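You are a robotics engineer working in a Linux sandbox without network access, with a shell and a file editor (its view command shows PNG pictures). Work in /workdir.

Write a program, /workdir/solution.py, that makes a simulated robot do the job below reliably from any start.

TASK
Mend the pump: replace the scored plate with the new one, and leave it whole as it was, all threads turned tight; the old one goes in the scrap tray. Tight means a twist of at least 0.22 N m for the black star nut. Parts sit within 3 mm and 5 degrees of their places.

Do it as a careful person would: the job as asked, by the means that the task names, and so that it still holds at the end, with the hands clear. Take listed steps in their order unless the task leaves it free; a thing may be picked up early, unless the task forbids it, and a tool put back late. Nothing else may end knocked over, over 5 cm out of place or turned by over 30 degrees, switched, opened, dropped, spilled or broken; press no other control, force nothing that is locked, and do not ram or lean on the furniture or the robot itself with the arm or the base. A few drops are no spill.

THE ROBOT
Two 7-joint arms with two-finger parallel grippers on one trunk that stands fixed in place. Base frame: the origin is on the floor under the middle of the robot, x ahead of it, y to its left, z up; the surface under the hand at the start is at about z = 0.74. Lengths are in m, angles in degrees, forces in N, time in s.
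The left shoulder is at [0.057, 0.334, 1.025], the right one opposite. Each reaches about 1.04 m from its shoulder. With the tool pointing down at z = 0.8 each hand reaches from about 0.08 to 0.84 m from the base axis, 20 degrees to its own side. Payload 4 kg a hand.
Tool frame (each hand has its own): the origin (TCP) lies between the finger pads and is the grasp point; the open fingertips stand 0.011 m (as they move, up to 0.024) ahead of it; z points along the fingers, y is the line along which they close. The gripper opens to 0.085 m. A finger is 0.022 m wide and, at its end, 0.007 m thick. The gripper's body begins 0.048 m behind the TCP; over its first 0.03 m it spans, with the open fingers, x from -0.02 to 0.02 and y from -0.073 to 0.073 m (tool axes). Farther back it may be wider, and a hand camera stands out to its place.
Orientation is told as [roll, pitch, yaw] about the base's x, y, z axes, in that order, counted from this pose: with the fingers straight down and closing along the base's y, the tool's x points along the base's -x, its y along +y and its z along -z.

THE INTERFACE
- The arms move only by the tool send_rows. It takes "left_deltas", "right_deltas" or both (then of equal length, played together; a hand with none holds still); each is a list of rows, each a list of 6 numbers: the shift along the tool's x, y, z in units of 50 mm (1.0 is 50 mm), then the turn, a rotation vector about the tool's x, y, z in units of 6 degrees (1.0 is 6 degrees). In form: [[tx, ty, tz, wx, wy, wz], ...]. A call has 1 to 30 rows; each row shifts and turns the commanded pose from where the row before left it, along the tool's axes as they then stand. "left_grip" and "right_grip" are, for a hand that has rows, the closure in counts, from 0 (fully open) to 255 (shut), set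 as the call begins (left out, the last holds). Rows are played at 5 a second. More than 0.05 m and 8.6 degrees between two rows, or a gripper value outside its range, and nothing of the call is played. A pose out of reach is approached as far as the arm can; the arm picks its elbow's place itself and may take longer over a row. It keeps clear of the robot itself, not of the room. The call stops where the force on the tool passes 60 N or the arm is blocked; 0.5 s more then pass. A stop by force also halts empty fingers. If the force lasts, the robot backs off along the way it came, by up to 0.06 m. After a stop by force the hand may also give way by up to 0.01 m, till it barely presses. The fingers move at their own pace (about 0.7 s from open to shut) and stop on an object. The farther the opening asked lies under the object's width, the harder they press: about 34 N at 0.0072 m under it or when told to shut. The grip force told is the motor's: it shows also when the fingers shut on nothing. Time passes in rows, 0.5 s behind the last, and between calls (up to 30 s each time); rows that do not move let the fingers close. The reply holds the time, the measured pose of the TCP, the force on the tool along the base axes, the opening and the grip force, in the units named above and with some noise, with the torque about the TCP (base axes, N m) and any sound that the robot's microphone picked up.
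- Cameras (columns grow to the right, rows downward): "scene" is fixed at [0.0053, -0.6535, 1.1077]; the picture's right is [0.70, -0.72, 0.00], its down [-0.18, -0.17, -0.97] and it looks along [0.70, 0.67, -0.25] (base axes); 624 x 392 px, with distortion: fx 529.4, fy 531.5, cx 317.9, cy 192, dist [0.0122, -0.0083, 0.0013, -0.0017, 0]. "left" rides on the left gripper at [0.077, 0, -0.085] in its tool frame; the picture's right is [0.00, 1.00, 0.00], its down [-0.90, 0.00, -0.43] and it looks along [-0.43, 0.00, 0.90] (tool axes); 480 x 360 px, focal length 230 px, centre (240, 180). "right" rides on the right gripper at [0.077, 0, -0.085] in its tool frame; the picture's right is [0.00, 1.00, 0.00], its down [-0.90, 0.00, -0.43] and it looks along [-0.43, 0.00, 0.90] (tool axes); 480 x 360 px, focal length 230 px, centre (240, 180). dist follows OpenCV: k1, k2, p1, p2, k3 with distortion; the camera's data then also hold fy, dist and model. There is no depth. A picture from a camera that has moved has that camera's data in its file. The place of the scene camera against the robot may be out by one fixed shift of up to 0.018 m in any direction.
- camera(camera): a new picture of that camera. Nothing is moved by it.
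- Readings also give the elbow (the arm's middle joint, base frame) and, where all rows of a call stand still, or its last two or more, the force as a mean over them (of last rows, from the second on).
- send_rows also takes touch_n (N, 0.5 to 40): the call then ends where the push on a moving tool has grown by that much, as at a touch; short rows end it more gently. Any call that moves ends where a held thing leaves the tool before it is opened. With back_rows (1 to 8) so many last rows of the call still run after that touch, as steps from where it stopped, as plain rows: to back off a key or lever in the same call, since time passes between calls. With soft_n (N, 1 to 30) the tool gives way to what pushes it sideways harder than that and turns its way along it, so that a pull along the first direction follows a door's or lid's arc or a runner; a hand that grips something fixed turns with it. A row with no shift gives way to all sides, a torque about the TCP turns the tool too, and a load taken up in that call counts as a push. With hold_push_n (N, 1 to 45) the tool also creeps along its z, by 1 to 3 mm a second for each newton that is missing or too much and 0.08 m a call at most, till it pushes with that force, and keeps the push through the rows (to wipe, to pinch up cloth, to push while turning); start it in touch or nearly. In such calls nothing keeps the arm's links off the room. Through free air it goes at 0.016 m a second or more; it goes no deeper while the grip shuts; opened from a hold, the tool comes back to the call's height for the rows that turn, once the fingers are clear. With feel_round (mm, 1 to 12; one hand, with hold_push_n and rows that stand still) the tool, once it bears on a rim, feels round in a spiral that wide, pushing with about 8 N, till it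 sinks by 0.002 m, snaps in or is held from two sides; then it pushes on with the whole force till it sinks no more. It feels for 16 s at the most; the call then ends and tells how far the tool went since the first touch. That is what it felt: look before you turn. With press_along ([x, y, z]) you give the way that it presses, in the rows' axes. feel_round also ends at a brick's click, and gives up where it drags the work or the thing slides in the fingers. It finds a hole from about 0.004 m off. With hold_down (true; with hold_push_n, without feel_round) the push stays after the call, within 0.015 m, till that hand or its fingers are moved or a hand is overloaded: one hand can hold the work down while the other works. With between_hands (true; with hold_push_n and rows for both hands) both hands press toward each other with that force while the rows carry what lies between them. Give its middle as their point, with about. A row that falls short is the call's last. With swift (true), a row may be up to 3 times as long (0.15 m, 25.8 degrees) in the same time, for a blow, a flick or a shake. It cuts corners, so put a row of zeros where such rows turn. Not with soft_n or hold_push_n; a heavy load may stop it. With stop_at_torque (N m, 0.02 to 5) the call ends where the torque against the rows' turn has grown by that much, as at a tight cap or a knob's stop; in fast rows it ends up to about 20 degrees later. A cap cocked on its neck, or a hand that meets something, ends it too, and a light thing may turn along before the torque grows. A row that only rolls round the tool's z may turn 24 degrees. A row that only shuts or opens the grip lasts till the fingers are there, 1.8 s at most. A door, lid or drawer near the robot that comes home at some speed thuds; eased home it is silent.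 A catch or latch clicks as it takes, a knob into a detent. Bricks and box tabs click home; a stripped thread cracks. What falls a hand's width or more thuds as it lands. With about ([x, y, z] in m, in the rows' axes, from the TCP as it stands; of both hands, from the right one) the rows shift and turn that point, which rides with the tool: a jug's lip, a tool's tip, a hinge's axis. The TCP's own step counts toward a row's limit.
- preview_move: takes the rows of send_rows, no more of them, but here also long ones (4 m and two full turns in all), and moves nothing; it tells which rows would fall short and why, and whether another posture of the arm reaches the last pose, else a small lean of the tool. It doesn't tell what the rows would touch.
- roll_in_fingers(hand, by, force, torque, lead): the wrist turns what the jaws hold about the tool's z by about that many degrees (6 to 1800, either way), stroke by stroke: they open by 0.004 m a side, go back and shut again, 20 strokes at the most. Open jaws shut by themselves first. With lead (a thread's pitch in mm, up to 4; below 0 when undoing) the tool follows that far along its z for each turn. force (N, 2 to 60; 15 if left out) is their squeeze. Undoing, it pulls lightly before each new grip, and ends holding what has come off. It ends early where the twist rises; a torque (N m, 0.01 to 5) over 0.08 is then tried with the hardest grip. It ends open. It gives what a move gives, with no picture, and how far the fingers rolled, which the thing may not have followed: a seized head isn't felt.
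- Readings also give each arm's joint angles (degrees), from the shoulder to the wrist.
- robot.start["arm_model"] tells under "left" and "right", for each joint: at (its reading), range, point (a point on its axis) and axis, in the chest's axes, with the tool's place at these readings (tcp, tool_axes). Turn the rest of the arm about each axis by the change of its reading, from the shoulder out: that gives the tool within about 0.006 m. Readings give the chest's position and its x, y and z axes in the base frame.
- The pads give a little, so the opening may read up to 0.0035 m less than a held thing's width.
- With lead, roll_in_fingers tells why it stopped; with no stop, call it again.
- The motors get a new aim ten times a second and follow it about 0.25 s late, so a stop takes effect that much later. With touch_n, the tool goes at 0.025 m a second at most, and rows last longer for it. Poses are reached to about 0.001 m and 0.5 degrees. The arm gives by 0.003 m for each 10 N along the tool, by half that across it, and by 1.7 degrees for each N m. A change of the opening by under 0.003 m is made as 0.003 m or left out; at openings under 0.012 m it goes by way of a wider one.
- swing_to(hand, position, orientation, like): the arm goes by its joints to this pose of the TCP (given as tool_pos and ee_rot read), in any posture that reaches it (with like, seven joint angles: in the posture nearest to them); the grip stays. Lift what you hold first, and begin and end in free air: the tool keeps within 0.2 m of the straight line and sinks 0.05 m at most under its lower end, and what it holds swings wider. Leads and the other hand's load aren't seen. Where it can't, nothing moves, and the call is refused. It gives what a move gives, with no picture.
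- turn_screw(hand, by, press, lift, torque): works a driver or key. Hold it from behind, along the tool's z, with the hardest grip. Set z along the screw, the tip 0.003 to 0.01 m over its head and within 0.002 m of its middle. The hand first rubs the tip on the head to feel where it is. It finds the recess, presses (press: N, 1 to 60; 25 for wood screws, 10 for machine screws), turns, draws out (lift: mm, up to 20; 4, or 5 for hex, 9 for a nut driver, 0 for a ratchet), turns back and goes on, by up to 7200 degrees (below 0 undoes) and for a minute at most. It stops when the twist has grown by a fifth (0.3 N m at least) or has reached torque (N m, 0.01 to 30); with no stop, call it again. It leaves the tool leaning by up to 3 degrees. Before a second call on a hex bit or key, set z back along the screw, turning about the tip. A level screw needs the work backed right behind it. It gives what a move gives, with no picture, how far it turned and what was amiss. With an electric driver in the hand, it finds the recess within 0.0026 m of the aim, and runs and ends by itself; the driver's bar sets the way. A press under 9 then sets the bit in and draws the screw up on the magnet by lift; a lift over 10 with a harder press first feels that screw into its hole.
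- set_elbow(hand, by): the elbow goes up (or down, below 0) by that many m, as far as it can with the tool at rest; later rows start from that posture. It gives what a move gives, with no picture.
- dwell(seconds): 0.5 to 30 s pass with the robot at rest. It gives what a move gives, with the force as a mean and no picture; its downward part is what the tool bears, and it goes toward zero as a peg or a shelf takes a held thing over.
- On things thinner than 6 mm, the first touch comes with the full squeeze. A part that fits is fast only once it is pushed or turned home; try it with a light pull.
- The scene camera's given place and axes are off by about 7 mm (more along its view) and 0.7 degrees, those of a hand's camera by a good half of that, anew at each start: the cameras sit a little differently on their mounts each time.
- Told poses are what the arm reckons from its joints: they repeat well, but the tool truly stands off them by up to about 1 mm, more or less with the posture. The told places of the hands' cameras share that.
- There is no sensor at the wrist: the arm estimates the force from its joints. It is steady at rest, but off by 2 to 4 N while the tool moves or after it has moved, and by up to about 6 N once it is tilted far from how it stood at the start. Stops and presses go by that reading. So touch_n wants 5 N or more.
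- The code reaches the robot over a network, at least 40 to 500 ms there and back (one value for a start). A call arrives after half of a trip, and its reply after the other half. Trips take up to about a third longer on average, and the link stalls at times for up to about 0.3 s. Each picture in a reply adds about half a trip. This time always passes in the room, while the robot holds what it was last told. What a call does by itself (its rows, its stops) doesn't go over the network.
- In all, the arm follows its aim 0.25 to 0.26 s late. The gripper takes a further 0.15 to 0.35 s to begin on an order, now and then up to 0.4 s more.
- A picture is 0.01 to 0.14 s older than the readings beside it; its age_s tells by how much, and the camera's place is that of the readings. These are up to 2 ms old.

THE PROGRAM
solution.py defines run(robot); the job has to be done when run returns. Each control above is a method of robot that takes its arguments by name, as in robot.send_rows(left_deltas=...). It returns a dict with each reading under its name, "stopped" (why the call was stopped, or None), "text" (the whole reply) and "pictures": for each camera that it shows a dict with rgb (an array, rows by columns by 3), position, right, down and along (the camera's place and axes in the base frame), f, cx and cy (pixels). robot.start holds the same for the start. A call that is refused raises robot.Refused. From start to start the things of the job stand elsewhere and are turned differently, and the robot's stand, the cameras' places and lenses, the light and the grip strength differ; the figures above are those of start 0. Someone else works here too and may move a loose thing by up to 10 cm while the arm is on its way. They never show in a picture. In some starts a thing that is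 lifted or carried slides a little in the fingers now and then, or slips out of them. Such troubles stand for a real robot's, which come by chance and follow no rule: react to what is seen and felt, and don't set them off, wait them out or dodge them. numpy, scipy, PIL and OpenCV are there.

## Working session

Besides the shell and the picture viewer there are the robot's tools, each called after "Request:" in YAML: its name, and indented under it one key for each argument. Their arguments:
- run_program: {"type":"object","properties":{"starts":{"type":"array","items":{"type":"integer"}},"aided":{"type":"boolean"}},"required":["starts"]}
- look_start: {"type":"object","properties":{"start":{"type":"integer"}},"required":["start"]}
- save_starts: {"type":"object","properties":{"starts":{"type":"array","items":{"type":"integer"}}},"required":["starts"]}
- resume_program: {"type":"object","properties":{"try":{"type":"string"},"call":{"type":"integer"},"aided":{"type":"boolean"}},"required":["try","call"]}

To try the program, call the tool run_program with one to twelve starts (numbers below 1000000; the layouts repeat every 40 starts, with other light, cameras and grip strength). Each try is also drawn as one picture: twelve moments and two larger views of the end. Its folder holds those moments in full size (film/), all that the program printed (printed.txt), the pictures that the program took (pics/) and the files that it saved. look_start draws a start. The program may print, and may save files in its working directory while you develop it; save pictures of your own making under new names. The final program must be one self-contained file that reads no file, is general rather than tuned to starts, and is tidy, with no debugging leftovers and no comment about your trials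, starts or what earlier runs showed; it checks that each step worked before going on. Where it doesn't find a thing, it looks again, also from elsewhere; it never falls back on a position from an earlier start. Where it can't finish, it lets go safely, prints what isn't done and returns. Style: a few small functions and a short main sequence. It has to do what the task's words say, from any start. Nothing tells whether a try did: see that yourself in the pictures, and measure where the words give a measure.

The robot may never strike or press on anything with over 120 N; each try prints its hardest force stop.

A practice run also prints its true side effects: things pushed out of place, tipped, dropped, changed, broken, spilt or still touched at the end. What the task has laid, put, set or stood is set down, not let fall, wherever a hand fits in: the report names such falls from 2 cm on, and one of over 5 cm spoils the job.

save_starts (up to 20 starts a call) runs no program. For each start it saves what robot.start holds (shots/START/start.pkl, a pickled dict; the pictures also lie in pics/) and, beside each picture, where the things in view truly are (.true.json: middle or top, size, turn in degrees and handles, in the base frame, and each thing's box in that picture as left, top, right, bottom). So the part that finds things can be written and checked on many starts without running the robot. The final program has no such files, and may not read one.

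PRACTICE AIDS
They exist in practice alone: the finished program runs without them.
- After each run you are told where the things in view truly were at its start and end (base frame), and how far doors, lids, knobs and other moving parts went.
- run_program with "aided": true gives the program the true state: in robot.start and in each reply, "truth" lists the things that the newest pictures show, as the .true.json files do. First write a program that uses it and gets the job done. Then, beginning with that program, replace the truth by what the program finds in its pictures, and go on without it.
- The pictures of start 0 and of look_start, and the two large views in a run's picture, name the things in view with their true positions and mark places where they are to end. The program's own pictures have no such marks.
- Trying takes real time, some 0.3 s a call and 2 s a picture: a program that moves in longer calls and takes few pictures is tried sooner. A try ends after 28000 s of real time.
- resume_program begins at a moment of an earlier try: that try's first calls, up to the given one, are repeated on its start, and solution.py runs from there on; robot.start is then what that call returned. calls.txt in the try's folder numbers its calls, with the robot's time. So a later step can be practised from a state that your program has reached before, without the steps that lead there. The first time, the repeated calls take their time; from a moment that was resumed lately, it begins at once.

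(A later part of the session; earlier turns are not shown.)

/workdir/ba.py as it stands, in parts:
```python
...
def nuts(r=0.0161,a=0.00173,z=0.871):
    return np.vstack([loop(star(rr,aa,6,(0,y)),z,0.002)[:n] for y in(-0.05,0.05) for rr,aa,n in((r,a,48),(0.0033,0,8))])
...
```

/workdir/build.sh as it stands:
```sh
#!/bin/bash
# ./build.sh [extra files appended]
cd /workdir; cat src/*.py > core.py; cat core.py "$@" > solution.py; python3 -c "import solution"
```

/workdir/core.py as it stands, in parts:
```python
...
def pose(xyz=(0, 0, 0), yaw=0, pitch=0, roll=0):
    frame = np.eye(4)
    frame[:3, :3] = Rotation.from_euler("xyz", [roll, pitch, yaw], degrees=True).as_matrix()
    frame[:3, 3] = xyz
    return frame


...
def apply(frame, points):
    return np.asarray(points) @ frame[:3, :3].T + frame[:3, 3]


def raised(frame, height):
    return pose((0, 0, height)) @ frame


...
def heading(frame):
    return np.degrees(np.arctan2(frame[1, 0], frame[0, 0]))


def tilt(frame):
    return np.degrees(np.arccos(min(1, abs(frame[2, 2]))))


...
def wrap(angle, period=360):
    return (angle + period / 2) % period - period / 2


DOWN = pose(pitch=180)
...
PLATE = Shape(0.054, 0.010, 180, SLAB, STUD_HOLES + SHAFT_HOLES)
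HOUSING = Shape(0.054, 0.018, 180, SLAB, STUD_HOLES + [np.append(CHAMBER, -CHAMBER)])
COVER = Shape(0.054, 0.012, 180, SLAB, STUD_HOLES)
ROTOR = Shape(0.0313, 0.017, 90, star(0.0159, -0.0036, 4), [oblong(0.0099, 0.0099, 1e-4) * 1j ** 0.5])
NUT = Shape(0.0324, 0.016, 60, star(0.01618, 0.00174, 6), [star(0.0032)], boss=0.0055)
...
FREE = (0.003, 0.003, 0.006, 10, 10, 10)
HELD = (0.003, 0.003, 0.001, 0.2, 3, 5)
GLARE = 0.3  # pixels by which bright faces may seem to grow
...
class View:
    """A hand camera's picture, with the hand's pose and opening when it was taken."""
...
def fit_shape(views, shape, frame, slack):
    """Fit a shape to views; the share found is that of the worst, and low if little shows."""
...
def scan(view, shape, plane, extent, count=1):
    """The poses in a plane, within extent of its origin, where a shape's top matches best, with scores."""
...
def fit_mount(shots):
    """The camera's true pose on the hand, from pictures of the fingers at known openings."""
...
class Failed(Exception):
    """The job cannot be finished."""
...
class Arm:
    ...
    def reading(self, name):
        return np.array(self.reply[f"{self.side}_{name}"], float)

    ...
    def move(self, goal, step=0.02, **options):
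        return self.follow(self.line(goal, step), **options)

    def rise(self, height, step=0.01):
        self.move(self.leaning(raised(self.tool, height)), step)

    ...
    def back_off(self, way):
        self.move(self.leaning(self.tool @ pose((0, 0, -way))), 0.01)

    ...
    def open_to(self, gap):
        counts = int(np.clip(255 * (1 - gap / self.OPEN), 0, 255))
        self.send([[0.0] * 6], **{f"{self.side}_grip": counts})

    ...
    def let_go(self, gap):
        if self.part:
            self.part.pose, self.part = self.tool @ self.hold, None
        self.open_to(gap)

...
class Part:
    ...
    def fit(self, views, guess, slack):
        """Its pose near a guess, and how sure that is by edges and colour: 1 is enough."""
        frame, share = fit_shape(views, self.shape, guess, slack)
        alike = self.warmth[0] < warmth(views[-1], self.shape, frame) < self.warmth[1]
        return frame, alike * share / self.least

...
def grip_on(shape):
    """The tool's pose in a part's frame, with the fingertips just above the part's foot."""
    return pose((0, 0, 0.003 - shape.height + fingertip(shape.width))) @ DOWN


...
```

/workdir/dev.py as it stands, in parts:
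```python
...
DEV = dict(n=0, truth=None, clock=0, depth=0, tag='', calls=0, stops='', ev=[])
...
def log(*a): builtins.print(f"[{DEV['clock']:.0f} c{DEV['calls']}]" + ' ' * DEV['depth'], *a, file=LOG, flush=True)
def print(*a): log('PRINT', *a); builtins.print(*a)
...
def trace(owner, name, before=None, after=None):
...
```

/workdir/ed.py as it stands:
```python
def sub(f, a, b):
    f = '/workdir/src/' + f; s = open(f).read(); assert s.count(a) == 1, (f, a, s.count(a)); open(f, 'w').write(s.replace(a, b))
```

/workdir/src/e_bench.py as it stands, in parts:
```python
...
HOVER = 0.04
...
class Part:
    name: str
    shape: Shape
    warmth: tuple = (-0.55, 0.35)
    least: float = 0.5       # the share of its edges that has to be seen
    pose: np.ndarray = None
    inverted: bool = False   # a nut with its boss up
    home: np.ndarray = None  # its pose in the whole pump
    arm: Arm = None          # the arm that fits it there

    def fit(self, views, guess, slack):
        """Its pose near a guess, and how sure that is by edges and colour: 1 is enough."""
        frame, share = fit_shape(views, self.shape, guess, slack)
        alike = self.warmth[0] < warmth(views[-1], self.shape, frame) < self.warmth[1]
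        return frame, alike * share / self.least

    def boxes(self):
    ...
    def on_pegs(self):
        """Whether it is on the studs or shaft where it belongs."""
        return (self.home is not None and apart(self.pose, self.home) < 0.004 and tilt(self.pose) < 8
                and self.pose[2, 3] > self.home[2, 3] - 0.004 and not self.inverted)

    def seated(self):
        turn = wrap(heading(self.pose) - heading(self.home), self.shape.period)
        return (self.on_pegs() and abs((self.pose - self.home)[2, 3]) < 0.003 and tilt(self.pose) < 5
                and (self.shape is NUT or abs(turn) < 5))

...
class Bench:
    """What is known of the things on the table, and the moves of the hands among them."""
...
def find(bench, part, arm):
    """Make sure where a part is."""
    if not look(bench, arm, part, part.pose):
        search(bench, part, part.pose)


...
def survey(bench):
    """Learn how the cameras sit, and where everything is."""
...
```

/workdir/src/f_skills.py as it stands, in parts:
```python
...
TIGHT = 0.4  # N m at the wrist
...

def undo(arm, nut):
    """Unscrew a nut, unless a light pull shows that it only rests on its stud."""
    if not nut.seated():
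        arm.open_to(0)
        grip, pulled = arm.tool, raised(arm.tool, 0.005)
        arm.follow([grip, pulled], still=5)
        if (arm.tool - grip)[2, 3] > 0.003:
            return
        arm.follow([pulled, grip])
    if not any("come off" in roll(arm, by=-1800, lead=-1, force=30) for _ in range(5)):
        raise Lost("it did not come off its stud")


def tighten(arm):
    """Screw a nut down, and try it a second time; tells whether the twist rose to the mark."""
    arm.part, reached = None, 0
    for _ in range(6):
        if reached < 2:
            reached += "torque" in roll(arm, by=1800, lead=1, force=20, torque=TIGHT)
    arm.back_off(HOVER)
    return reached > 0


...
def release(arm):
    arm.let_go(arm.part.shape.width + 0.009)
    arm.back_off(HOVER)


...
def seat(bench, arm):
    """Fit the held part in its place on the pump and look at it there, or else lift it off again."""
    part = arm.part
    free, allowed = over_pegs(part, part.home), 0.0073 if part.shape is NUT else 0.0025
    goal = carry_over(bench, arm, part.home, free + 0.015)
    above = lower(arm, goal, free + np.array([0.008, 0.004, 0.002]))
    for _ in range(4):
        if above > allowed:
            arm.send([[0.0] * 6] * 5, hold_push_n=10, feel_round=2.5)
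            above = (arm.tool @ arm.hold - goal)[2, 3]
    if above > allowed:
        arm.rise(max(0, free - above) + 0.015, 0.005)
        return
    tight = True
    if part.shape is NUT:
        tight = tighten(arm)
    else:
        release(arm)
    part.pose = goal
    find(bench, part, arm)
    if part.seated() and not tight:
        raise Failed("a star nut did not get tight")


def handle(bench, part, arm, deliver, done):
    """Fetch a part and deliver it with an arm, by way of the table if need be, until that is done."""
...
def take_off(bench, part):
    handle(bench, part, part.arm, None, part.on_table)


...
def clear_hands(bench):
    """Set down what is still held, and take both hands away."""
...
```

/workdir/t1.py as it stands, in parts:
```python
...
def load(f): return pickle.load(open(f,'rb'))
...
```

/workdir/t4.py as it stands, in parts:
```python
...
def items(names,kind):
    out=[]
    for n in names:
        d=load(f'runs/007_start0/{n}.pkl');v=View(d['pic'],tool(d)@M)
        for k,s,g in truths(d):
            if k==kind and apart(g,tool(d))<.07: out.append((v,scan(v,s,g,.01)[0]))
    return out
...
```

```bash
cd /workdir
cat > t_held.py <<'E'
import json, core, numpy as np
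from core import *
from PIL import Image
np.set_printoptions(suppress=True, precision=1, linewidth=200)
def pic(run, n):
    j = json.load(open(f'runs/{run}/pics/{n}_left.json')); j['rgb'] = np.array(Image.open(f'runs/{run}/pics/{n}_left.png').convert('RGB')); return j
import glob
for run, n in (('033_start1011', '468'), ('034_start2023', '519'), ('034_start2023', '566')):
    ns = [f.split('/')[-1][:3] for f in sorted(glob.glob(f'runs/{run}/pics/*_left.png'))][1:4]
    mount, share = fit_mount([(pic(run, k), g) for k, g in zip(ns, (0.032, 0.054, 0.0853))])
    tool = pose((0, 0, 1)) @ DOWN
    v = View(pic(run, n), tool, mount, 0.032)
    thought = tool @ inv(grip_on(NUT))
    print(run, n, round(share, 2))
    for zs, ts in ((0.001, 3), (0.002, 3), (0.004, 3), (0.004, 1), (0.008, 1)):
        g, _ = scan(v, NUT, thought, 0.012)[0]
        for rep in range(2):
            g, s = fit_shape([v], NUT, g if rep else g @ pose(yaw=wrap(heading(inv(thought) @ g), 60) - heading(inv(thought) @ g)), (0.003, 0.003, zs, 0.2, ts, 5))
            d = inv(thought) @ g
            print('  ', zs, ts, rep, d[:3, 3] * 1e3, round(tilt(d), 1), round(s, 2))
E
python3 t_held.py; grep -h "look_in_hand" runs/0{23,24,26,31}_*/log.txt | head -3; cat ed.py
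```

```text
033_start1011 468 0.94
   0.001 3 0 [ 2.4 -0.2  1.4] 3.6 0.61
   0.001 3 1 [ 1.5 -0.1  2.4] 3.3 0.73
   0.002 3 0 [ 0.4 -0.1  4. ] 1.2 0.77
   0.002 3 1 [-0.3 -0.1  4.9] 0.8 0.79
   0.004 3 0 [-0.1 -0.1  4.7] 0.7 0.77
   0.004 3 1 [-0.5 -0.1  5.2] 0.6 0.83
   0.004 1 0 [-0.2 -0.1  4.9] 0.2 0.79
   0.004 1 1 [-0.6 -0.1  5.3] 0.4 0.78
   0.008 1 0 [-0.3 -0.1  5. ] 0.2 0.8
   0.008 1 1 [-0.6 -0.1  5.4] 0.3 0.76
034_start2023 519 0.93
   0.001 3 0 [-0.6 -0.1  0.2] 1.0 0.85
   0.001 3 1 [-0.6 -0.   0.1] 1.1 0.86
   0.002 3 0 [-0.6 -0.1  0.2] 1.0 0.85
   0.002 3 1 [-0.6 -0.   0.1] 1.1 0.86
   0.004 3 0 [-0.6 -0.   0.2] 1.0 0.85
   0.004 3 1 [-0.6 -0.   0.1] 1.1 0.86
   0.004 1 0 [-0.7 -0.   0.4] 0.4 0.82
   0.004 1 1 [-0.6 -0.   0.2] 0.7 0.84
   0.008 1 0 [-0.7 -0.   0.4] 0.4 0.83
   0.008 1 1 [-0.6 -0.   0.2] 0.6 0.85
034_start2023 566 0.93
   0.001 3 0 [ 0.1 -0.   0.5] 1.3 0.85
   0.001 3 1 [-0.  -0.   0.7] 1.4 0.87
   0.002 3 0 [-0.1 -0.   0.8] 1.2 0.86
   0.002 3 1 [-0.2 -0.   1. ] 1.2 0.89
   0.004 3 0 [-0.2 -0.   1. ] 1.1 0.88
   0.004 3 1 [-0.3 -0.   1. ] 1.2 0.89
   0.004 1 0 [-0.5 -0.   1.3] 0.6 0.89
   0.004 1 1 [-0.5  0.   1.4] 0.8 0.89
   0.008 1 0 [-0.5 -0.   1.4] 0.5 0.83
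   0.008 1 1 [-0.5 -0.   1.4] 0.8 0.89
[716 c307]  > look_in_hand v61 [1.63, 1.63] gap 32.8 [-0.   0.  -9.4] y-0.1 t0.3
[1476 c565]  > look_in_hand v115 [1.99, 1.99] gap 54.0 [-1.1 -0.  -9.7] y0.0 t0.2
[1561 c622]  > look_in_hand v125 [1.79, 1.79] gap 31.2 [ 0. -0. -9.] y-0.2 t1.1
def sub(f, a, b):
    f = '/workdir/src/' + f; s = open(f).read(); assert s.count(a) == 1, (f, a, s.count(a)); open(f, 'w').write(s.replace(a, b))
```

```bash
cd /workdir && cat > t_held2.py <<'E'
import pickle, glob, numpy as np, sys
from core import *
from multiprocessing import Pool
np.set_printoptions(suppress=True, precision=1, linewidth=200)
SH = {'new plate': PLATE, 'scored plate': PLATE, 'rotor housing': HOUSING, 'clear cover': COVER, 'rotor': ROTOR, 'star nut': NUT}
KEY = {'new plate': 'new plate', 'scored plate': 'scored plate', 'rotor housing': 'steel', 'clear cover': 'clear', 'rotor': 'blue rotor', 'star nut': 'nut'}
def one(f):
    d = pickle.load(open(f, 'rb'))
    if d.get('hold') is None or not d.get('truth') or not d.get('part'): return
    sh = SH[d['part']]
    thought = d['tool'] @ d['hold']
    c = [t for t in d['truth'] if KEY[d['part']] in t['name'] and 'centre' in t]
    if not c: return
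    t = min(c, key=lambda t: norm(np.array(t['centre']) - thought[:3, 3]))
    true = np.array(t['centre'])
    if norm(true - thought[:3, 3]) > 0.04: return
    v = View(dict(rgb=d['rgb'], f=d['f'], cx=240, cy=180), d['tool'], d['mount'], d['gap'])
    part = Part(d['part'], sh, {'scored plate': (0.35, 1.25), 'rotor': (-3, -0.45)}.get(d['part'], (-0.55, 0.35)))
    guess, _ = scan(v, sh, thought, 0.012)[0]
    turn = heading(inv(thought) @ guess)
    guess = guess @ pose(yaw=wrap(turn, sh.period) - turn)
    def err(fr): return thought[:3, :3].T @ (apply(fr, (0, 0, -sh.height / 2)) - true) * 1e3
    out = dict(f=f, part=d['part'], e0=err(thought), tt=t.get('tilt'), fits={})
    for name, slack in dict(stiff=HELD, s4=(0.003, 0.003, 0.004, 0.2, 3, 5), s4t=(0.003, 0.003, 0.004, 0.2, 1.5, 5)).items():
        fr, sure = max((part.fit([v], s, slack) for s in (thought, guess)), key=lambda x: x[1])
        out['fits'][name] = (err(fr), sure, tilt(fr), (inv(thought) @ fr)[:3, 3] * 1e3)
    return out
if __name__ == '__main__':
    fs = [f for r in ('017', '018', '019', '020', '021', '022', '023', '024', '025', '027', '028', '029', '031') for f in glob.glob(f'runs/{r}_*/v*.pkl')]
    print(len(fs))
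    with Pool(6) as p: res = [r for r in p.map(one, fs, 20) if r]
    pickle.dump(res, open('held.pkl', 'wb')); print(len(res))
E
nproc; time OMP_NUM_THREADS=1 OPENBLAS_NUM_THREADS=1 python3 t_held2.py && python3 - <<'E'
import pickle, numpy as np
np.set_printoptions(suppress=True, precision=1, linewidth=200)
R=pickle.load(open('/workdir/held.pkl','rb'))
for p in sorted({r['part'] for r in R}):
    rs=[r for r in R if r['part']==p]
    print(p,len(rs),'plan sd',np.std([r['e0'] for r in rs],0), *[f"{k} mean{np.mean([r['fits'][k][0] for r in rs],0)} sd{np.std([r['fits'][k][0] for r in rs],0)}" for k in ('stiff','s4','s4t')])
n=0
for r in R:
    if abs(r['e0']).max()>2.6 or abs(r['fits']['stiff'][0]).max()>2.6:
        n+=1
        if n<45: print(r['f'][5:], r['part'][:9], 'plan',r['e0'], r['tt'], *[f"{k}{v[0]} s{v[1]:.2f} t{v[2]:.0f}" for k,v in r['fits'].items() if k!='s4t'])
print(n)
E
```

```text
2
5379
584
clear cover 80 plan sd [0.8 0.7 1.2] stiff mean[-0.2 -0.   0.6] sd[0.6 0.6 0.7] s4 mean[-0.2 -0.   0.5] sd[0.5 0.6 0.7] s4t mean[-0.2 -0.   0.5] sd[0.5 0.6 0.7]
new plate 51 plan sd [0.7 0.6 1.1] stiff mean[-0.3  0.1  0.8] sd[0.5 0.5 0.8] s4 mean[-0.3  0.1  0.7] sd[0.5 0.5 0.8] s4t mean[-0.3  0.1  0.8] sd[0.5 0.5 0.8]
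rotor 148 plan sd [0.8 0.7 3.7] stiff mean[0.  0.  0.8] sd[0.6 0.6 3.6] s4 mean[0.1 0.  0.8] sd[0.5 0.6 3.5] s4t mean[0.  0.  0.8] sd[0.5 0.6 3.5]
rotor housing 77 plan sd [0.8 0.7 2.5] stiff mean[-0.2 -0.   0.7] sd[1.3 0.8 1.8] s4 mean[0.1 0.1 0.6] sd[0.7 0.6 1.7] s4t mean[0.1 0.1 0.5] sd[0.7 0.6 1.5]
scored plate 53 plan sd [0.7 0.6 0.9] stiff mean[-0.1  0.1  0.5] sd[0.5 0.4 0.6] s4 mean[-0.   0.1  0.5] sd[0.5 0.4 0.6] s4t mean[-0.   0.1  0.5] sd[0.5 0.4 0.6]
star nut 175 plan sd [1.  0.9 1.4] stiff mean[ 0.  -0.   0.1] sd[1.  0.6 1.1] s4 mean[ 0.2 -0.  -0.1] sd[0.7 0.8 1. ] s4t mean[ 0.1 -0.  -0.1] sd[1.  0.8 1. ]
017_start15/v023.pkl rotor hou plan [-0.3  0.1  3.4] 0 stiff[-0.9  0.2  0.3] s1.81 t0 s4[-0.8  0.2  0.2] s1.80 t0
017_start13/v012.pkl star nut plan [-0.4  0.1  4.6] 0 stiff[-1.9  0.3  3.4] s1.70 t1 s4[-0.4  0.4  1.5] s1.78 t0
017_start21/v015.pkl star nut plan [0.  0.9 3.1] 1 stiff[-2.3  0.6  1.8] s1.06 t1 s4[ 0.2  0.5 -1.1] s1.65 t2
017_start30/v015.pkl star nut plan [0.1 0.9 3.3] 1 stiff[-0.8  0.6  2. ] s1.76 t0 s4[0.3 0.7 0.6] s1.80 t1
017_start30/v021.pkl rotor hou plan [-0.2  0.9  3.8] 0 stiff[-0.6  0.8  0.2] s1.78 t0 s4[-0.5  0.8  0. ] s1.81 t1
017_start30/v039.pkl new plate plan [ 0.3 -0.   4.3] 0 stiff[ 0.  -0.   0.2] s1.99 t0 s4[ 0.1 -0.   0. ] s1.99 t0
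017_start30/v029.pkl rotor plan [-0.4  0.6  2.6] 0 stiff[-0.3  1.   1.5] s1.67 t0 s4[0.1 1.  1. ] s1.66 t1
017_start3/v021.pkl rotor hou plan [ 0.6 -1.1  4.5] 0 stiff[-0.9 -0.1  0.6] s1.64 t1 s4[-0.1 -0.1 -0.1] s1.87 t1
023_start8/v075.pkl star nut plan [ 0.2  0.3 -3.4] 1 stiff[ 1.9  0.8 -1.7] s1.61 t2 s4[0.3 0.8 0.2] s1.70 t1
023_start8/v107.pkl rotor plan [ 0.3 -0.  -4.8] 0 stiff[ 1.8  0.4 -2.5] s1.14 t1 s4[-0.6  0.3  0.1] s1.70 t0
023_start6/v083.pkl new plate plan [0.6 0.7 3.3] 9 stiff[-0.2  0.4  1.4] s1.51 t8 s4[-0.1  0.4  0.9] s1.64 t8
023_start5/v065.pkl rotor hou plan [-0.1 -0.   6.4] 0 stiff[-0.4  0.1  2.8] s0.97 t2 s4[-0.5 -0.1  1.7] s1.06 t1
023_start12/v046.pkl rotor plan [ 0.4  0.3 -4.3] 180 stiff[ 2.7  0.3 -2.2] s1.15 t1 s4[0.4 0.3 0.3] s1.72 t0
023_start12/v018.pkl clear cov plan [ 1.1 -0.   6.3] 1 stiff[-2.4  0.3  1.4] s1.52 t2 s4[-0.   0.3  0.4] s1.97 t1
023_start12/v012.pkl star nut plan [ 0.2 -0.1  2.7] 1 stiff[-1.  -0.4  1.6] s1.64 t0 s4[ 0.4 -0.3 -0.1] s1.71 t1
023_start4/v079.pkl rotor plan [-0.7 -0.2  2.9] 0 stiff[-0.1  0.5  1.4] s1.58 t0 s4[0.3 0.5 0.9] s1.60 t0
024_start24/v030.pkl star nut plan [ 3.4  0.3 -1.9] 3 stiff[ 1.5  0.4 -1.3] s1.87 t4 s4[ 1.1  0.4 -0.8] s1.87 t3
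024_start24/v033.pkl star nut plan [0.8 0.1 5.7] 1 stiff[-3.4  0.2  5.2] s1.12 t3 s4[ 0.9  0.1 -0.1] s1.67 t0
024_start22/v079.pkl star nut plan [ 3.5 -0.1 -0.1] 25 stiff[3.3 1.1 0.2] s0.60 t2 s4[3.  1.  0.6] s0.59 t2
024_start29/v035.pkl scored pl plan [-0.2 -0.4  2.8] 0 stiff[-0.6  0.   1.3] s1.97 t1 s4[-0.6  0.   1.3] s1.96 t1
024_start26/v113.pkl star nut plan [ 2.9 -0.2 -0.8] 26 stiff[-1.7 -0.7 -1.2] s0.60 t2 s4[-1.  -0.6 -2.1] s0.62 t3
024_start26/v065.pkl rotor plan [ 0.9  0.5 30.8] 0 stiff[ 0.4  0.9 30. ] s1.69 t0 s4[ 0.7  0.8 29.5] s1.71 t0
024_start18/v081.pkl star nut plan [ 0.4  7.5 -1.4] 10 stiff[ 1.1  1.3 -1. ] s0.96 t3 s4[-1.5  3.1  2.2] s0.91 t3
024_start20/v015.pkl star nut plan [-0.6  0.2  3. ] 1 stiff[-2.2  0.4  1.5] s1.76 t2 s4[-1.   0.3  0. ] s1.87 t1
024_start20/v062.pkl clear cov plan [0.2 0.7 5.3] 1 stiff[-0.8  0.2  1.5] s1.93 t1 s4[-0.8  0.2  1.3] s1.90 t1
024_start27/v071.pkl rotor hou plan [0.5 0.1 5.7] 0 stiff[0.7 0.3 1.8] s0.92 t4 s4[ 0.4 -0.1 -0.1] s1.45 t1
024_start27/v139.pkl star nut plan [ 5.7  0.7 -1.8] 40 stiff[ 3.6  0.4 -1.9] s0.48 t1 s4[-3.6 -5.1 -4.3] s0.48 t1
024_start27/v036.pkl clear cov plan [0.  0.6 5.4] 0 stiff[-0.5  0.2  0.5] s1.98 t0 s4[-0.3  0.2  0. ] s2.00 t1
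024_start19/v087.pkl new plate plan [-0.9 -1.4  3.5] 0 stiff[-1.3 -1.3  3. ] s1.92 t0 s4[-1.3 -1.3  3. ] s1.92 t0
024_start19/v116.pkl clear cov plan [-0.5 -2.1  2.9] 0 stiff[-1.1 -1.6  2.6] s1.91 t0 s4[-1.1 -1.6  2.6] s1.91 t0
024_start19/v053.pkl rotor hou plan [ 0.6 -2.8  2.2] 0 stiff[ 0.4 -3.   1.3] s1.72 t1 s4[ 0.4 -3.1  1.3] s1.73 t1
024_start19/v097.pkl rotor plan [-1.  -1.1  2.7] 0 stiff[-1.5 -0.7  2.1] s1.75 t1 s4[-1.3 -0.8  1.8] s1.81 t1
024_start19/v050.pkl clear cov plan [-1.3 -2.7  2.5] 0 stiff[-1.7 -2.2  1.9] s1.94 t0 s4[-1.7 -2.2  1.9] s1.94 t0
024_start19/v047.pkl star nut plan [-2.  -2.7  0.9] 1 stiff[-0.1 -2.6  1.5] s1.87 t1 s4[-0.3 -2.6  1.8] s1.84 t1
024_start25/v116.pkl star nut plan [-1.  -1.3 -0.1] 24 stiff[-0.6 -2.8  0.1] s0.61 t2 s4[-0.9 -2.8  0.6] s0.57 t2
024_start25/v031.pkl rotor plan [0.8 0.  2.8] 1 stiff[ 0.3 -0.2  1.6] s1.73 t1 s4[ 0.6 -0.2  1.1] s1.74 t1
024_start25/v015.pkl star nut plan [ 0.6 -0.2  3.5] 1 stiff[-1.2 -0.4  2.4] s1.38 t0 s4[ 0.5 -0.5  0.4] s1.64 t1
025_start12/v017.pkl star nut plan [ 2.8 -0.9 -4.7] 128 stiff[-7.8 -0.7 -4.5] s0.46 t2 s4[ 3.  -1.7 -5.2] s0.52 t1
025_start12/v012.pkl star nut plan [ 0.1 -0.2  3.2] 0 stiff[-1.6  0.1  2.2] s1.45 t1 s4[-0.3  0.1  0.6] s1.46 t0
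025_start31/v018.pkl star nut plan [ 0.5 -0.5 -4.2] 179 stiff[ 0.4 -0.6 -4.4] s1.48 t0 s4[ 0.5 -0.6 -4.6] s1.51 t0
025_start25/v017.pkl star nut plan [ 0.4 -0.9 -4.3] 180 stiff[ 1.1 -1.  -4.4] s1.51 t1 s4[ 1.2 -1.  -4.5] s1.48 t1
031_start36/v099.pkl rotor plan [ 0.4  0.4 -3. ] 0 stiff[ 1.1  0.3 -1.1] s1.63 t0 s4[0.2 0.3 0.1] s1.64 t0
031_start16/v091.pkl rotor hou plan [-3.3  0.5  7.5] 3 stiff[-2.9  1.1  4.2] s0.67 t1 s4[-1.4  0.8  2.5] s0.70 t2
031_start16/v092.pkl rotor hou plan [-3.4  0.3  7.3] 1 stiff[0.1 0.2 0.8] s1.71 t1 s4[0.3 0.2 0.4] s1.78 t1
59
real	0m30.080s
user	0m53.975s
sys	0m3.749s
```

```bash
cd /workdir && cp -r src old/src_run034 && grep -n "^HELD" src/*.py && python3 - <<'E'
from ed import sub
import glob, os
f = [os.path.basename(p) for p in glob.glob('src/*.py') if '\nHELD' in open(p).read()][0]
sub(f, "HELD = (0.003, 0.003, 0.001, 0.2, 3, 5)", "HELD = (0.003, 0.003, 0.004, 0.2, 3, 5)")
sub('e_bench.py', "    inverted: bool = False   # a nut with its boss up\n", "    inverted: bool = False   # a nut with its boss up\n    tight: bool = True       # a nut that has not been left loose\n")
sub('e_bench.py', """                and (self.shape is NUT or abs(turn) < 5))""", """                and (self.tight if self.shape is NUT else abs(turn) < 5))""")
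sub('f_skills.py', '''def undo(arm, nut):
    """Unscrew a nut, unless a light pull shows that it only rests on its stud."""
    if not nut.seated():
        arm.open_to(0)
        grip, pulled = arm.tool, raised(arm.tool, 0.005)
        arm.follow([grip, pulled], still=5)
        if (arm.tool - grip)[2, 3] > 0.003:
            return
        arm.follow([pulled, grip])
''', '''def comes_away(arm, pull):
    """Whether what the jaws grip follows a short pull; if not, the hand goes back."""
    grip, pulled = arm.tool, raised(arm.tool, pull)
    arm.follow([grip, pulled], still=5)
    if (arm.tool - grip)[2, 3] > 0.003:
        return True
    arm.follow([pulled, grip])
    return False


def undo(arm, nut):
    """Unscrew a nut, unless a light pull shows that it only rests on its stud."""
    if not nut.seated():
        arm.open_to(0)
        if comes_away(arm, 0.005):
            return
''')
sub('f_skills.py', '''def tighten(arm):
    """Screw a nut down, and try it a second time; tells whether the twist rose to the mark."""
    arm.part, reached = None, 0
    for _ in range(6):
        if reached < 2:
            reached += "torque" in roll(arm, by=1800, lead=1, force=20, torque=TIGHT)
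    arm.back_off(HOVER)
    return reached > 0
''', '''def start_thread(arm):
    """Press the held nut on its stud, turn it back and then on; tells whether it has caught."""
    nut, back = arm.tool @ arm.hold, 80 + 50 * arm.sign  # as the wrist's range allows
    turns = np.r_[0:back:8, back:back - 180:-8]
    arm.follow([nut @ pose(yaw=turn) @ inv(arm.hold) for turn in turns], hold_push_n=6)
    return not comes_away(arm, 0.011)  # half of this only takes the push off


def tighten(arm, nut):
    """Screw a started nut down with a fresh grip on its axis, and try it a second time."""
    arm.let_go(0.048)
    arm.move(pose(nut.home[:3, 3] + [0, 0, 0.0055], heading(arm.tool @ DOWN)) @ grip_on(NUT))
    reached = 0
    for _ in range(6):
        if reached < 2:
            reached += "torque" in roll(arm, by=1800, lead=1, force=20, torque=TIGHT)
    nut.tight = reached > 0
    arm.back_off(HOVER)
''')
sub('f_skills.py', '''    if above > allowed:
        arm.rise(max(0, free - above) + 0.015, 0.005)
        return
    tight = True
    if part.shape is NUT:
        tight = tighten(arm)
    else:
        release(arm)
    part.pose = goal
    find(bench, part, arm)
    if part.seated() and not tight:
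        raise Failed("a star nut did not get tight")
''', '''    if above > allowed or part.shape is NUT and not start_thread(arm):
        arm.rise(max(0, free - above) + 0.015, 0.005)
        return
    if part.shape is NUT:
        tighten(arm, part)
    else:
        release(arm)
    part.pose = goal
    find(bench, part, arm)
''')
E
cat >> dev.py <<'E'
def _st(a): return f"z{a.tool[2,3]*1e3:.1f} xy{a.tool[:2,3]*1e3} rot{a.reading('ee_rot')} F{a.reading('wrist_force')} gap{a.gap*1e3:.1f} q7 {a.reading('joint angles')[6]:.0f}"
trace(None, 'start_thread', lambda a: f"{a.side} {_st(a)}", lambda r, a: f"CAUGHT {r} {_st(a)}")
trace(None, 'comes_away', lambda a, p: _st(a))
trace(None, 'roll', after=lambda r, a, **k: _st(a))
_follow = Arm.follow
def follow(a, path, still=0, **o):
    r = _follow(a, path, still, **o)
    if still == 5: log('PULLED', _st(a))
    return r
Arm.follow = follow
E
cat > dev_nut.py <<'E'


# ---- stress test of the thread start
import random
_roll2 = roll
def roll(arm, **o):
    if o['by'] > 0:
        if DEV.get('rolled'): return ''
        DEV['rolled'] = 1; o['by'] = 300
    return _roll2(arm, **o)
_lower2 = lower
def lower(arm, goal, stages=()):
    if len(stages) and DEV.get('inj'):
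        a = random.uniform(0, 6.28); d = DEV['inj'] * np.array([np.cos(a), np.sin(a), 0]); log('INJECT', d * 1e3)
        arm.hold = inv(arm.tool) @ pose(d) @ arm.tool @ arm.hold
    return _lower2(arm, goal, stages)
def _run(robot):
    bench = Bench(robot)
    survey(bench)
    nut = bench.nuts[int(bench.pump[1, 3] * 1000) % 2]
    if bench.nuts[0].arm.side == 'right': nut = bench.nuts[0]
    for k in range(9):
        take_off(bench, nut)
        DEV['rolled'] = 0; DEV['inj'] = (0, 0, 0.001, 0, 0.002, 0, 0.0015, 0, 0.003)[k]
        def done():
            DEV['inj'] = 0
            return nut.on_pegs() and not nut.arm.part
        handle(bench, nut, nut.arm, seat, done)
    clear_hands(bench)
E
./build.sh dev.py dev_nut.py && echo ok
```

```text
src/b_vision.py:10:HELD = (0.003, 0.003, 0.001, 0.2, 3, 5)
ok
```

Request:
run_program:
  starts: [23,11,4,7,9,12,16,25,27,30,33,36]
  aided: true

```text
start 23: the program ran to its end; ended at 1816 s after 656 calls; force stops 0; side effects: none; picture: runs/039_start23/film.png
truly, at the start (base frame, m): new plate middle [0.645, 0.247, 0.745], turned 170.0 degrees; blue rotor middle [0.69, -0.013, 0.834], turned -90.0 degrees; blue rotor middle [0.69, -0.047, 0.834], turned -45.0 degrees; steel rotor housing middle [0.69, -0.03, 0.834], turned -90.0 degrees; clear pump cover middle [0.69, -0.03, 0.849], turned -90.0 degrees; black star nut middle [0.69, 0.02, 0.863], turned -90.0 degrees; black star nut middle [0.69, -0.08, 0.863], turned -90.0 degrees; scored plate middle [0.69, -0.03, 0.82], turned -90.0 degrees; pump scrap top [0.761, -0.296, 0.744], turned -70.0 degrees; scrap tray middle [0.761, -0.296, 0.755], turned -70.0 degrees
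truly, at the end (base frame, m): new plate middle [0.645, 0.247, 0.745], turned 170.0 degrees; blue rotor middle [0.69, -0.013, 0.834], turned -90.0 degrees; blue rotor middle [0.69, -0.047, 0.834], turned -45.0 degrees; steel rotor housing middle [0.69, -0.03, 0.834], turned -90.0 degrees; clear pump cover middle [0.69, -0.03, 0.849], turned -90.0 degrees; black star nut middle [0.69, 0.02, 0.863], turned -90.0 degrees; black star nut middle [0.69, -0.08, 0.868], turned -23.0 degrees; scored plate middle [0.69, -0.03, 0.82], turned -90.0 degrees; pump scrap top [0.761, -0.296, 0.744], turned -70.0 degrees; scrap tray middle [0.761, -0.296, 0.755], turned -70.0 degrees

start 11: the program ran to its end; ended at 1856 s after 686 calls; force stops 0; side effects: none; picture: runs/039_start11/film.png
truly, at the start (base frame, m): new plate middle [0.644, 0.202, 0.745], turned -160.0 degrees; blue rotor middle [0.64, 0.037, 0.834], turned -90.0 degrees; blue rotor middle [0.64, 0.003, 0.834], turned -45.0 degrees; steel rotor housing middle [0.64, 0.02, 0.834], turned -90.0 degrees; clear pump cover middle [0.64, 0.02, 0.849], turned -90.0 degrees; black star nut middle [0.64, 0.07, 0.863], turned -90.0 degrees; black star nut middle [0.64, -0.03, 0.863], turned -90.0 degrees; scored plate middle [0.64, 0.02, 0.82], turned -90.0 degrees; pump scrap top [0.793, -0.243, 0.744], turned -99.0 degrees; scrap tray middle [0.793, -0.243, 0.755], turned -99.0 degrees
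truly, at the end (base frame, m): new plate middle [0.644, 0.202, 0.745], turned -160.0 degrees; blue rotor middle [0.64, 0.037, 0.834], turned -90.0 degrees; blue rotor middle [0.64, 0.003, 0.834], turned -45.0 degrees; steel rotor housing middle [0.64, 0.02, 0.834], turned -90.0 degrees; clear pump cover middle [0.64, 0.02, 0.849], turned -90.0 degrees; black star nut middle [0.64, 0.07, 0.869], turned -142.0 degrees; black star nut middle [0.64, -0.03, 0.863], turned -90.0 degrees; scored plate middle [0.64, 0.02, 0.82], turned -90.0 degrees; pump scrap top [0.793, -0.243, 0.744], turned -99.0 degrees
Looking for the star nut again: it slipped out of the fingers.

start 4: the program ran to its end; ended at 1878 s after 627 calls; force stops 0; side effects: none; picture: runs/039_start4/film.png
truly, at the start (base frame, m): new plate middle [0.638, 0.167, 0.745], turned -67.0 degrees; blue rotor middle [0.69, -0.013, 0.834], turned -90.0 degrees; blue rotor middle [0.69, -0.047, 0.834], turned -45.0 degrees; steel rotor housing middle [0.69, -0.03, 0.834], turned -90.0 degrees; clear pump cover middle [0.69, -0.03, 0.849], turned -90.0 degrees; black star nut middle [0.69, 0.02, 0.863], turned -90.0 degrees; black star nut middle [0.69, -0.08, 0.863], turned -90.0 degrees; scored plate middle [0.69, -0.03, 0.82], turned -90.0 degrees; pump scrap top [0.634, -0.307, 0.744], turned -110.0 degrees; scrap tray middle [0.634, -0.307, 0.755], turned -110.0 degrees
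truly, at the end (base frame, m): new plate middle [0.638, 0.167, 0.745], turned -67.0 degrees; blue rotor middle [0.69, -0.013, 0.834], turned -90.0 degrees; blue rotor middle [0.69, -0.047, 0.834], turned -45.0 degrees; steel rotor housing middle [0.69, -0.03, 0.834], turned -90.0 degrees; clear pump cover middle [0.69, -0.03, 0.849], turned -90.0 degrees; black star nut middle [0.69, 0.02, 0.863], turned -90.0 degrees; black star nut middle [0.69, -0.08, 0.868], turned -20.0 degrees; scored plate middle [0.69, -0.03, 0.82], turned -90.0 degrees; pump scrap top [0.634, -0.307, 0.744], turned -110.0 degrees; scrap tray middle [0.634, -0.307, 0.755], turned -110.0 degrees

start 7: the program ran to its end; ended at 2441 s after 677 calls; force stops 0; side effects: none; picture: runs/039_start7/film.png
truly, at the start (base frame, m): new plate middle [0.523, 0.094, 0.745], turned -127.0 degrees; blue rotor middle [0.64, -0.013, 0.834], turned -90.0 degrees; blue rotor middle [0.64, -0.047, 0.834], turned -45.0 degrees; steel rotor housing middle [0.64, -0.03, 0.834], turned -90.0 degrees; clear pump cover middle [0.64, -0.03, 0.849], turned -90.0 degrees; black star nut middle [0.64, 0.02, 0.863], turned -90.0 degrees; black star nut middle [0.64, -0.08, 0.863], turned -90.0 degrees; scored plate middle [0.64, -0.03, 0.82], turned -90.0 degrees; pump scrap top [0.662, -0.328, 0.744], turned -126.0 degrees; scrap tray middle [0.662, -0.328, 0.755], turned -126.0 degrees
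truly, at the end (base frame, m): new plate middle [0.523, 0.094, 0.745], turned -127.0 degrees; steel rotor housing middle [0.64, -0.03, 0.834], turned -90.0 degrees; black star nut middle [0.64, -0.08, 0.868], turned -79.0 degrees; scored plate middle [0.64, -0.03, 0.82], turned -90.0 degrees; pump scrap top [0.662, -0.328, 0.744], turned -126.0 degrees; scrap tray middle [0.662, -0.328, 0.755], turned -126.0 degrees
Looking for the star nut again: it slipped out of the fingers.

start 9: the program ran to its end; ended at 1927 s after 617 calls; force stops 0; side effects: none; picture: runs/039_start9/film.png
truly, at the start (base frame, m): new plate middle [0.671, 0.217, 0.745], turned 174.0 degrees; blue rotor middle [0.64, -0.013, 0.834], turned -90.0 degrees; blue rotor middle [0.64, -0.047, 0.834], turned -45.0 degrees; steel rotor housing middle [0.64, -0.03, 0.834], turned -90.0 degrees; clear pump cover middle [0.64, -0.03, 0.849], turned -90.0 degrees; black star nut middle [0.64, 0.02, 0.863], turned -90.0 degrees; black star nut middle [0.64, -0.08, 0.863], turned -90.0 degrees; scored plate middle [0.64, -0.03, 0.82], turned -90.0 degrees; pump scrap top [0.603, -0.286, 0.744], turned -75.0 degrees; scrap tray middle [0.603, -0.286, 0.755], turned -75.0 degrees
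truly, at the end (base frame, m): new plate middle [0.671, 0.217, 0.745], turned 174.0 degrees; pump scrap top [0.603, -0.286, 0.744], turned -75.0 degrees; scrap tray middle [0.603, -0.286, 0.755], turned -75.0 degrees

start 12: the program ran to its end; ended at 2200 s after 735 calls; force stops 0; side effects: none; picture: runs/039_start12/film.png
truly, at the start (base frame, m): new plate middle [0.499, 0.09, 0.745], turned 116.0 degrees; blue rotor middle [0.64, -0.013, 0.834], turned -90.0 degrees; blue rotor middle [0.64, -0.047, 0.834], turned -45.0 degrees; steel rotor housing middle [0.64, -0.03, 0.834], turned -90.0 degrees; clear pump cover middle [0.64, -0.03, 0.849], turned -90.0 degrees; black star nut middle [0.64, 0.02, 0.863], turned -90.0 degrees; black star nut middle [0.64, -0.08, 0.863], turned -90.0 degrees; scored plate middle [0.64, -0.03, 0.82], turned -90.0 degrees; pump scrap top [0.554, -0.301, 0.744], turned -54.0 degrees; scrap tray middle [0.554, -0.301, 0.755], turned -54.0 degrees
truly, at the end (base frame, m): new plate middle [0.486, 0.161, 0.745], turned 116.0 degrees; black star nut middle [0.64, -0.08, 0.868], turned 174.0 degrees; pump scrap top [0.554, -0.301, 0.744], turned -54.0 degrees; scrap tray middle [0.554, -0.301, 0.755], turned -54.0 degrees
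Looking for the star nut again: it slipped out of the fingers.

start 16: the program ran to its end; ended at 1925 s after 617 calls; force stops 0; side effects: none; picture: runs/039_start16/film.png
truly, at the start (base frame, m): new plate middle [0.644, 0.113, 0.745], turned 37.0 degrees; blue rotor middle [0.64, -0.013, 0.834], turned -90.0 degrees; blue rotor middle [0.64, -0.047, 0.834], turned -45.0 degrees; steel rotor housing middle [0.64, -0.03, 0.834], turned -90.0 degrees; clear pump cover middle [0.64, -0.03, 0.849], turned -90.0 degrees; black star nut middle [0.64, 0.02, 0.863], turned -90.0 degrees; black star nut middle [0.64, -0.08, 0.863], turned -90.0 degrees; scored plate middle [0.64, -0.03, 0.82], turned -90.0 degrees; pump scrap top [0.579, -0.315, 0.744], turned -74.0 degrees; scrap tray middle [0.579, -0.315, 0.755], turned -74.0 degrees
truly, at the end (base frame, m): new plate middle [0.644, 0.113, 0.745], turned 37.0 degrees; steel rotor housing middle [0.64, -0.03, 0.834], turned -90.0 degrees; clear pump cover middle [0.64, -0.03, 0.849], turned -90.0 degrees; black star nut middle [0.64, 0.02, 0.863], turned -90.0 degrees; black star nut middle [0.64, -0.08, 0.868], turned -74.0 degrees; scored plate middle [0.64, -0.03, 0.82], turned -90.0 degrees; pump scrap top [0.579, -0.315, 0.744], turned -74.0 degrees; scrap tray middle [0.579, -0.315, 0.755], turned -74.0 degrees

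start 25: the program ran to its end; ended at 1811 s after 618 calls; force stops 0; side effects: none; picture: runs/039_start25/film.png
truly, at the start (base frame, m): new plate middle [0.607, 0.103, 0.745], turned -22.0 degrees; blue rotor middle [0.64, -0.013, 0.834], turned -90.0 degrees; blue rotor middle [0.64, -0.047, 0.834], turned -45.0 degrees; steel rotor housing middle [0.64, -0.03, 0.834], turned -90.0 degrees; clear pump cover middle [0.64, -0.03, 0.849], turned -90.0 degrees; black star nut middle [0.64, 0.02, 0.863], turned -90.0 degrees; black star nut middle [0.64, -0.08, 0.863], turned -90.0 degrees; scored plate middle [0.64, -0.03, 0.82], turned -90.0 degrees; pump scrap top [0.639, -0.288, 0.744], turned -62.0 degrees; scrap tray middle [0.639, -0.288, 0.755], turned -62.0 degrees
truly, at the end (base frame, m): new plate middle [0.607, 0.103, 0.745], turned -22.0 degrees; steel rotor housing middle [0.64, -0.03, 0.834], turned -90.0 degrees; clear pump cover middle [0.64, -0.03, 0.849], turned -90.0 degrees; black star nut middle [0.64, -0.08, 0.868], turned -75.0 degrees; scored plate middle [0.64, -0.03, 0.82], turned -90.0 degrees; pump scrap top [0.639, -0.288, 0.744], turned -62.0 degrees; scrap tray middle [0.639, -0.288, 0.755], turned -62.0 degrees

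start 27: the program ran to its end; ended at 2266 s after 821 calls; force stops 0; side effects: none; picture: runs/039_start27/film.png
truly, at the start (base frame, m): new plate middle [0.585, 0.173, 0.745], turned -119.0 degrees; blue rotor middle [0.64, -0.013, 0.834], turned -90.0 degrees; blue rotor middle [0.64, -0.047, 0.834], turned -45.0 degrees; steel rotor housing middle [0.64, -0.03, 0.834], turned -90.0 degrees; clear pump cover middle [0.64, -0.03, 0.849], turned -90.0 degrees; black star nut middle [0.64, 0.02, 0.863], turned -90.0 degrees; black star nut middle [0.64, -0.08, 0.863], turned -90.0 degrees; scored plate middle [0.64, -0.03, 0.82], turned -90.0 degrees; pump scrap top [0.668, -0.333, 0.744], turned -79.0 degrees; scrap tray middle [0.668, -0.333, 0.755], turned -79.0 degrees
truly, at the end (base frame, m): new plate middle [0.585, 0.173, 0.745], turned -119.0 degrees; blue rotor middle [0.64, -0.013, 0.834], turned -90.0 degrees; blue rotor middle [0.64, -0.047, 0.834], turned -45.0 degrees; steel rotor housing middle [0.64, -0.03, 0.834], turned -90.0 degrees; clear pump cover middle [0.64, -0.03, 0.849], turned -90.0 degrees; black star nut middle [0.64, 0.02, 0.863], turned -90.0 degrees; black star nut middle [0.64, -0.08, 0.868], turned 36.0 degrees; scored plate middle [0.64, -0.03, 0.82], turned -90.0 degrees; pump scrap top [0.668, -0.333, 0.744], turned -79.0 degrees; scrap tray middle [0.668, -0.333, 0.755], turned -79.0 degrees
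Looking for the star nut again: it slipped out of the fingers.
Looking for the star nut again: it had to be moved for a grip.
Looking for the star nut again: it slipped out of the fingers.

start 30: the program ran to its end; ended at 1816 s after 628 calls; force stops 0; side effects: none; picture: runs/039_start30/film.png
truly, at the start (base frame, m): new plate middle [0.614, 0.177, 0.745], turned -165.0 degrees; blue rotor middle [0.69, -0.063, 0.834], turned -90.0 degrees; blue rotor middle [0.69, -0.097, 0.834], turned -45.0 degrees; steel rotor housing middle [0.69, -0.08, 0.834], turned -90.0 degrees; clear pump cover middle [0.69, -0.08, 0.849], turned -90.0 degrees; black star nut middle [0.69, -0.03, 0.863], turned -90.0 degrees; black star nut middle [0.69, -0.13, 0.863], turned -90.0 degrees; scored plate middle [0.69, -0.08, 0.82], turned -90.0 degrees; pump scrap top [0.673, -0.364, 0.744], turned -83.0 degrees; scrap tray middle [0.673, -0.364, 0.755], turned -83.0 degrees
truly, at the end (base frame, m): new plate middle [0.614, 0.177, 0.745], turned -165.0 degrees; blue rotor middle [0.69, -0.063, 0.834], turned -90.0 degrees; blue rotor middle [0.69, -0.097, 0.834], turned -45.0 degrees; steel rotor housing middle [0.69, -0.08, 0.834], turned -90.0 degrees; clear pump cover middle [0.69, -0.08, 0.849], turned -90.0 degrees; black star nut middle [0.69, -0.03, 0.863], turned -90.0 degrees; black star nut middle [0.69, -0.13, 0.868], turned -23.0 degrees; scored plate middle [0.69, -0.08, 0.82], turned -90.0 degrees; pump scrap top [0.673, -0.364, 0.744], turned -83.0 degrees; scrap tray middle [0.673, -0.364, 0.755], turned -83.0 degrees

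start 33: the program ran to its end; ended at 1871 s after 638 calls; force stops 0; side effects: none; picture: runs/039_start33/film.png
truly, at the start (base frame, m): new plate middle [0.55, 0.15, 0.745], turned -19.0 degrees; blue rotor middle [0.64, 0.037, 0.834], turned -90.0 degrees; blue rotor middle [0.64, 0.003, 0.834], turned -45.0 degrees; steel rotor housing middle [0.64, 0.02, 0.834], turned -90.0 degrees; clear pump cover middle [0.64, 0.02, 0.849], turned -90.0 degrees; black star nut middle [0.64, 0.07, 0.863], turned -90.0 degrees; black star nut middle [0.64, -0.03, 0.863], turned -90.0 degrees; scored plate middle [0.64, 0.02, 0.82], turned -90.0 degrees; pump scrap top [0.681, -0.223, 0.744], turned -126.0 degrees; scrap tray middle [0.681, -0.223, 0.755], turned -126.0 degrees
truly, at the end (base frame, m): new plate middle [0.55, 0.15, 0.745], turned -19.0 degrees; blue rotor middle [0.64, 0.037, 0.834], turned -90.0 degrees; blue rotor middle [0.64, 0.003, 0.834], turned -45.0 degrees; steel rotor housing middle [0.64, 0.02, 0.834], turned -90.0 degrees; clear pump cover middle [0.64, 0.02, 0.849], turned -90.0 degrees; black star nut middle [0.64, 0.07, 0.863], turned -90.0 degrees; black star nut middle [0.64, -0.03, 0.868], turned 96.0 degrees; scored plate middle [0.64, 0.02, 0.82], turned -90.0 degrees; pump scrap top [0.681, -0.223, 0.744], turned -126.0 degrees; scrap tray middle [0.681, -0.223, 0.755], turned -126.0 degrees

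start 36: the program ran to its end; ended at 1864 s after 620 calls; force stops 0; side effects: none; picture: runs/039_start36/film.png
truly, at the start (base frame, m): new plate middle [0.562, 0.235, 0.745], turned -12.0 degrees; blue rotor middle [0.64, 0.137, 0.834], turned -90.0 degrees; blue rotor middle [0.64, 0.103, 0.834], turned -45.0 degrees; steel rotor housing middle [0.64, 0.12, 0.834], turned -90.0 degrees; clear pump cover middle [0.64, 0.12, 0.849], turned -90.0 degrees; black star nut middle [0.64, 0.17, 0.863], turned -90.0 degrees; black star nut middle [0.64, 0.07, 0.863], turned -90.0 degrees; scored plate middle [0.64, 0.12, 0.82], turned -90.0 degrees; pump scrap top [0.69, -0.186, 0.744], turned -120.0 degrees; scrap tray middle [0.69, -0.186, 0.755], turned -120.0 degrees
truly, at the end (base frame, m): new plate middle [0.562, 0.235, 0.745], turned -12.0 degrees; blue rotor middle [0.64, 0.137, 0.834], turned -90.0 degrees; blue rotor middle [0.64, 0.103, 0.834], turned -45.0 degrees; steel rotor housing middle [0.64, 0.12, 0.834], turned -90.0 degrees; clear pump cover middle [0.64, 0.12, 0.849], turned -90.0 degrees; black star nut middle [0.64, 0.17, 0.868], turned -143.0 degrees; black star nut middle [0.64, 0.07, 0.863], turned -90.0 degrees; scored plate middle [0.64, 0.12, 0.82], turned -90.0 degrees; pump scrap top [0.69, -0.186, 0.744], turned -120.0 degrees; scrap tray middle [0.69, -0.186, 0.755], turned -120.0 degrees
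```

```bash
cd /workdir && ./build.sh && ls -d runs/039_* | tr '\n' ' '
```

```text
runs/039_start11 runs/039_start12 runs/039_start16 runs/039_start23 runs/039_start25 runs/039_start27 runs/039_start30 runs/039_start33 runs/039_start36 runs/039_start4 runs/039_start7 runs/039_start9 
```

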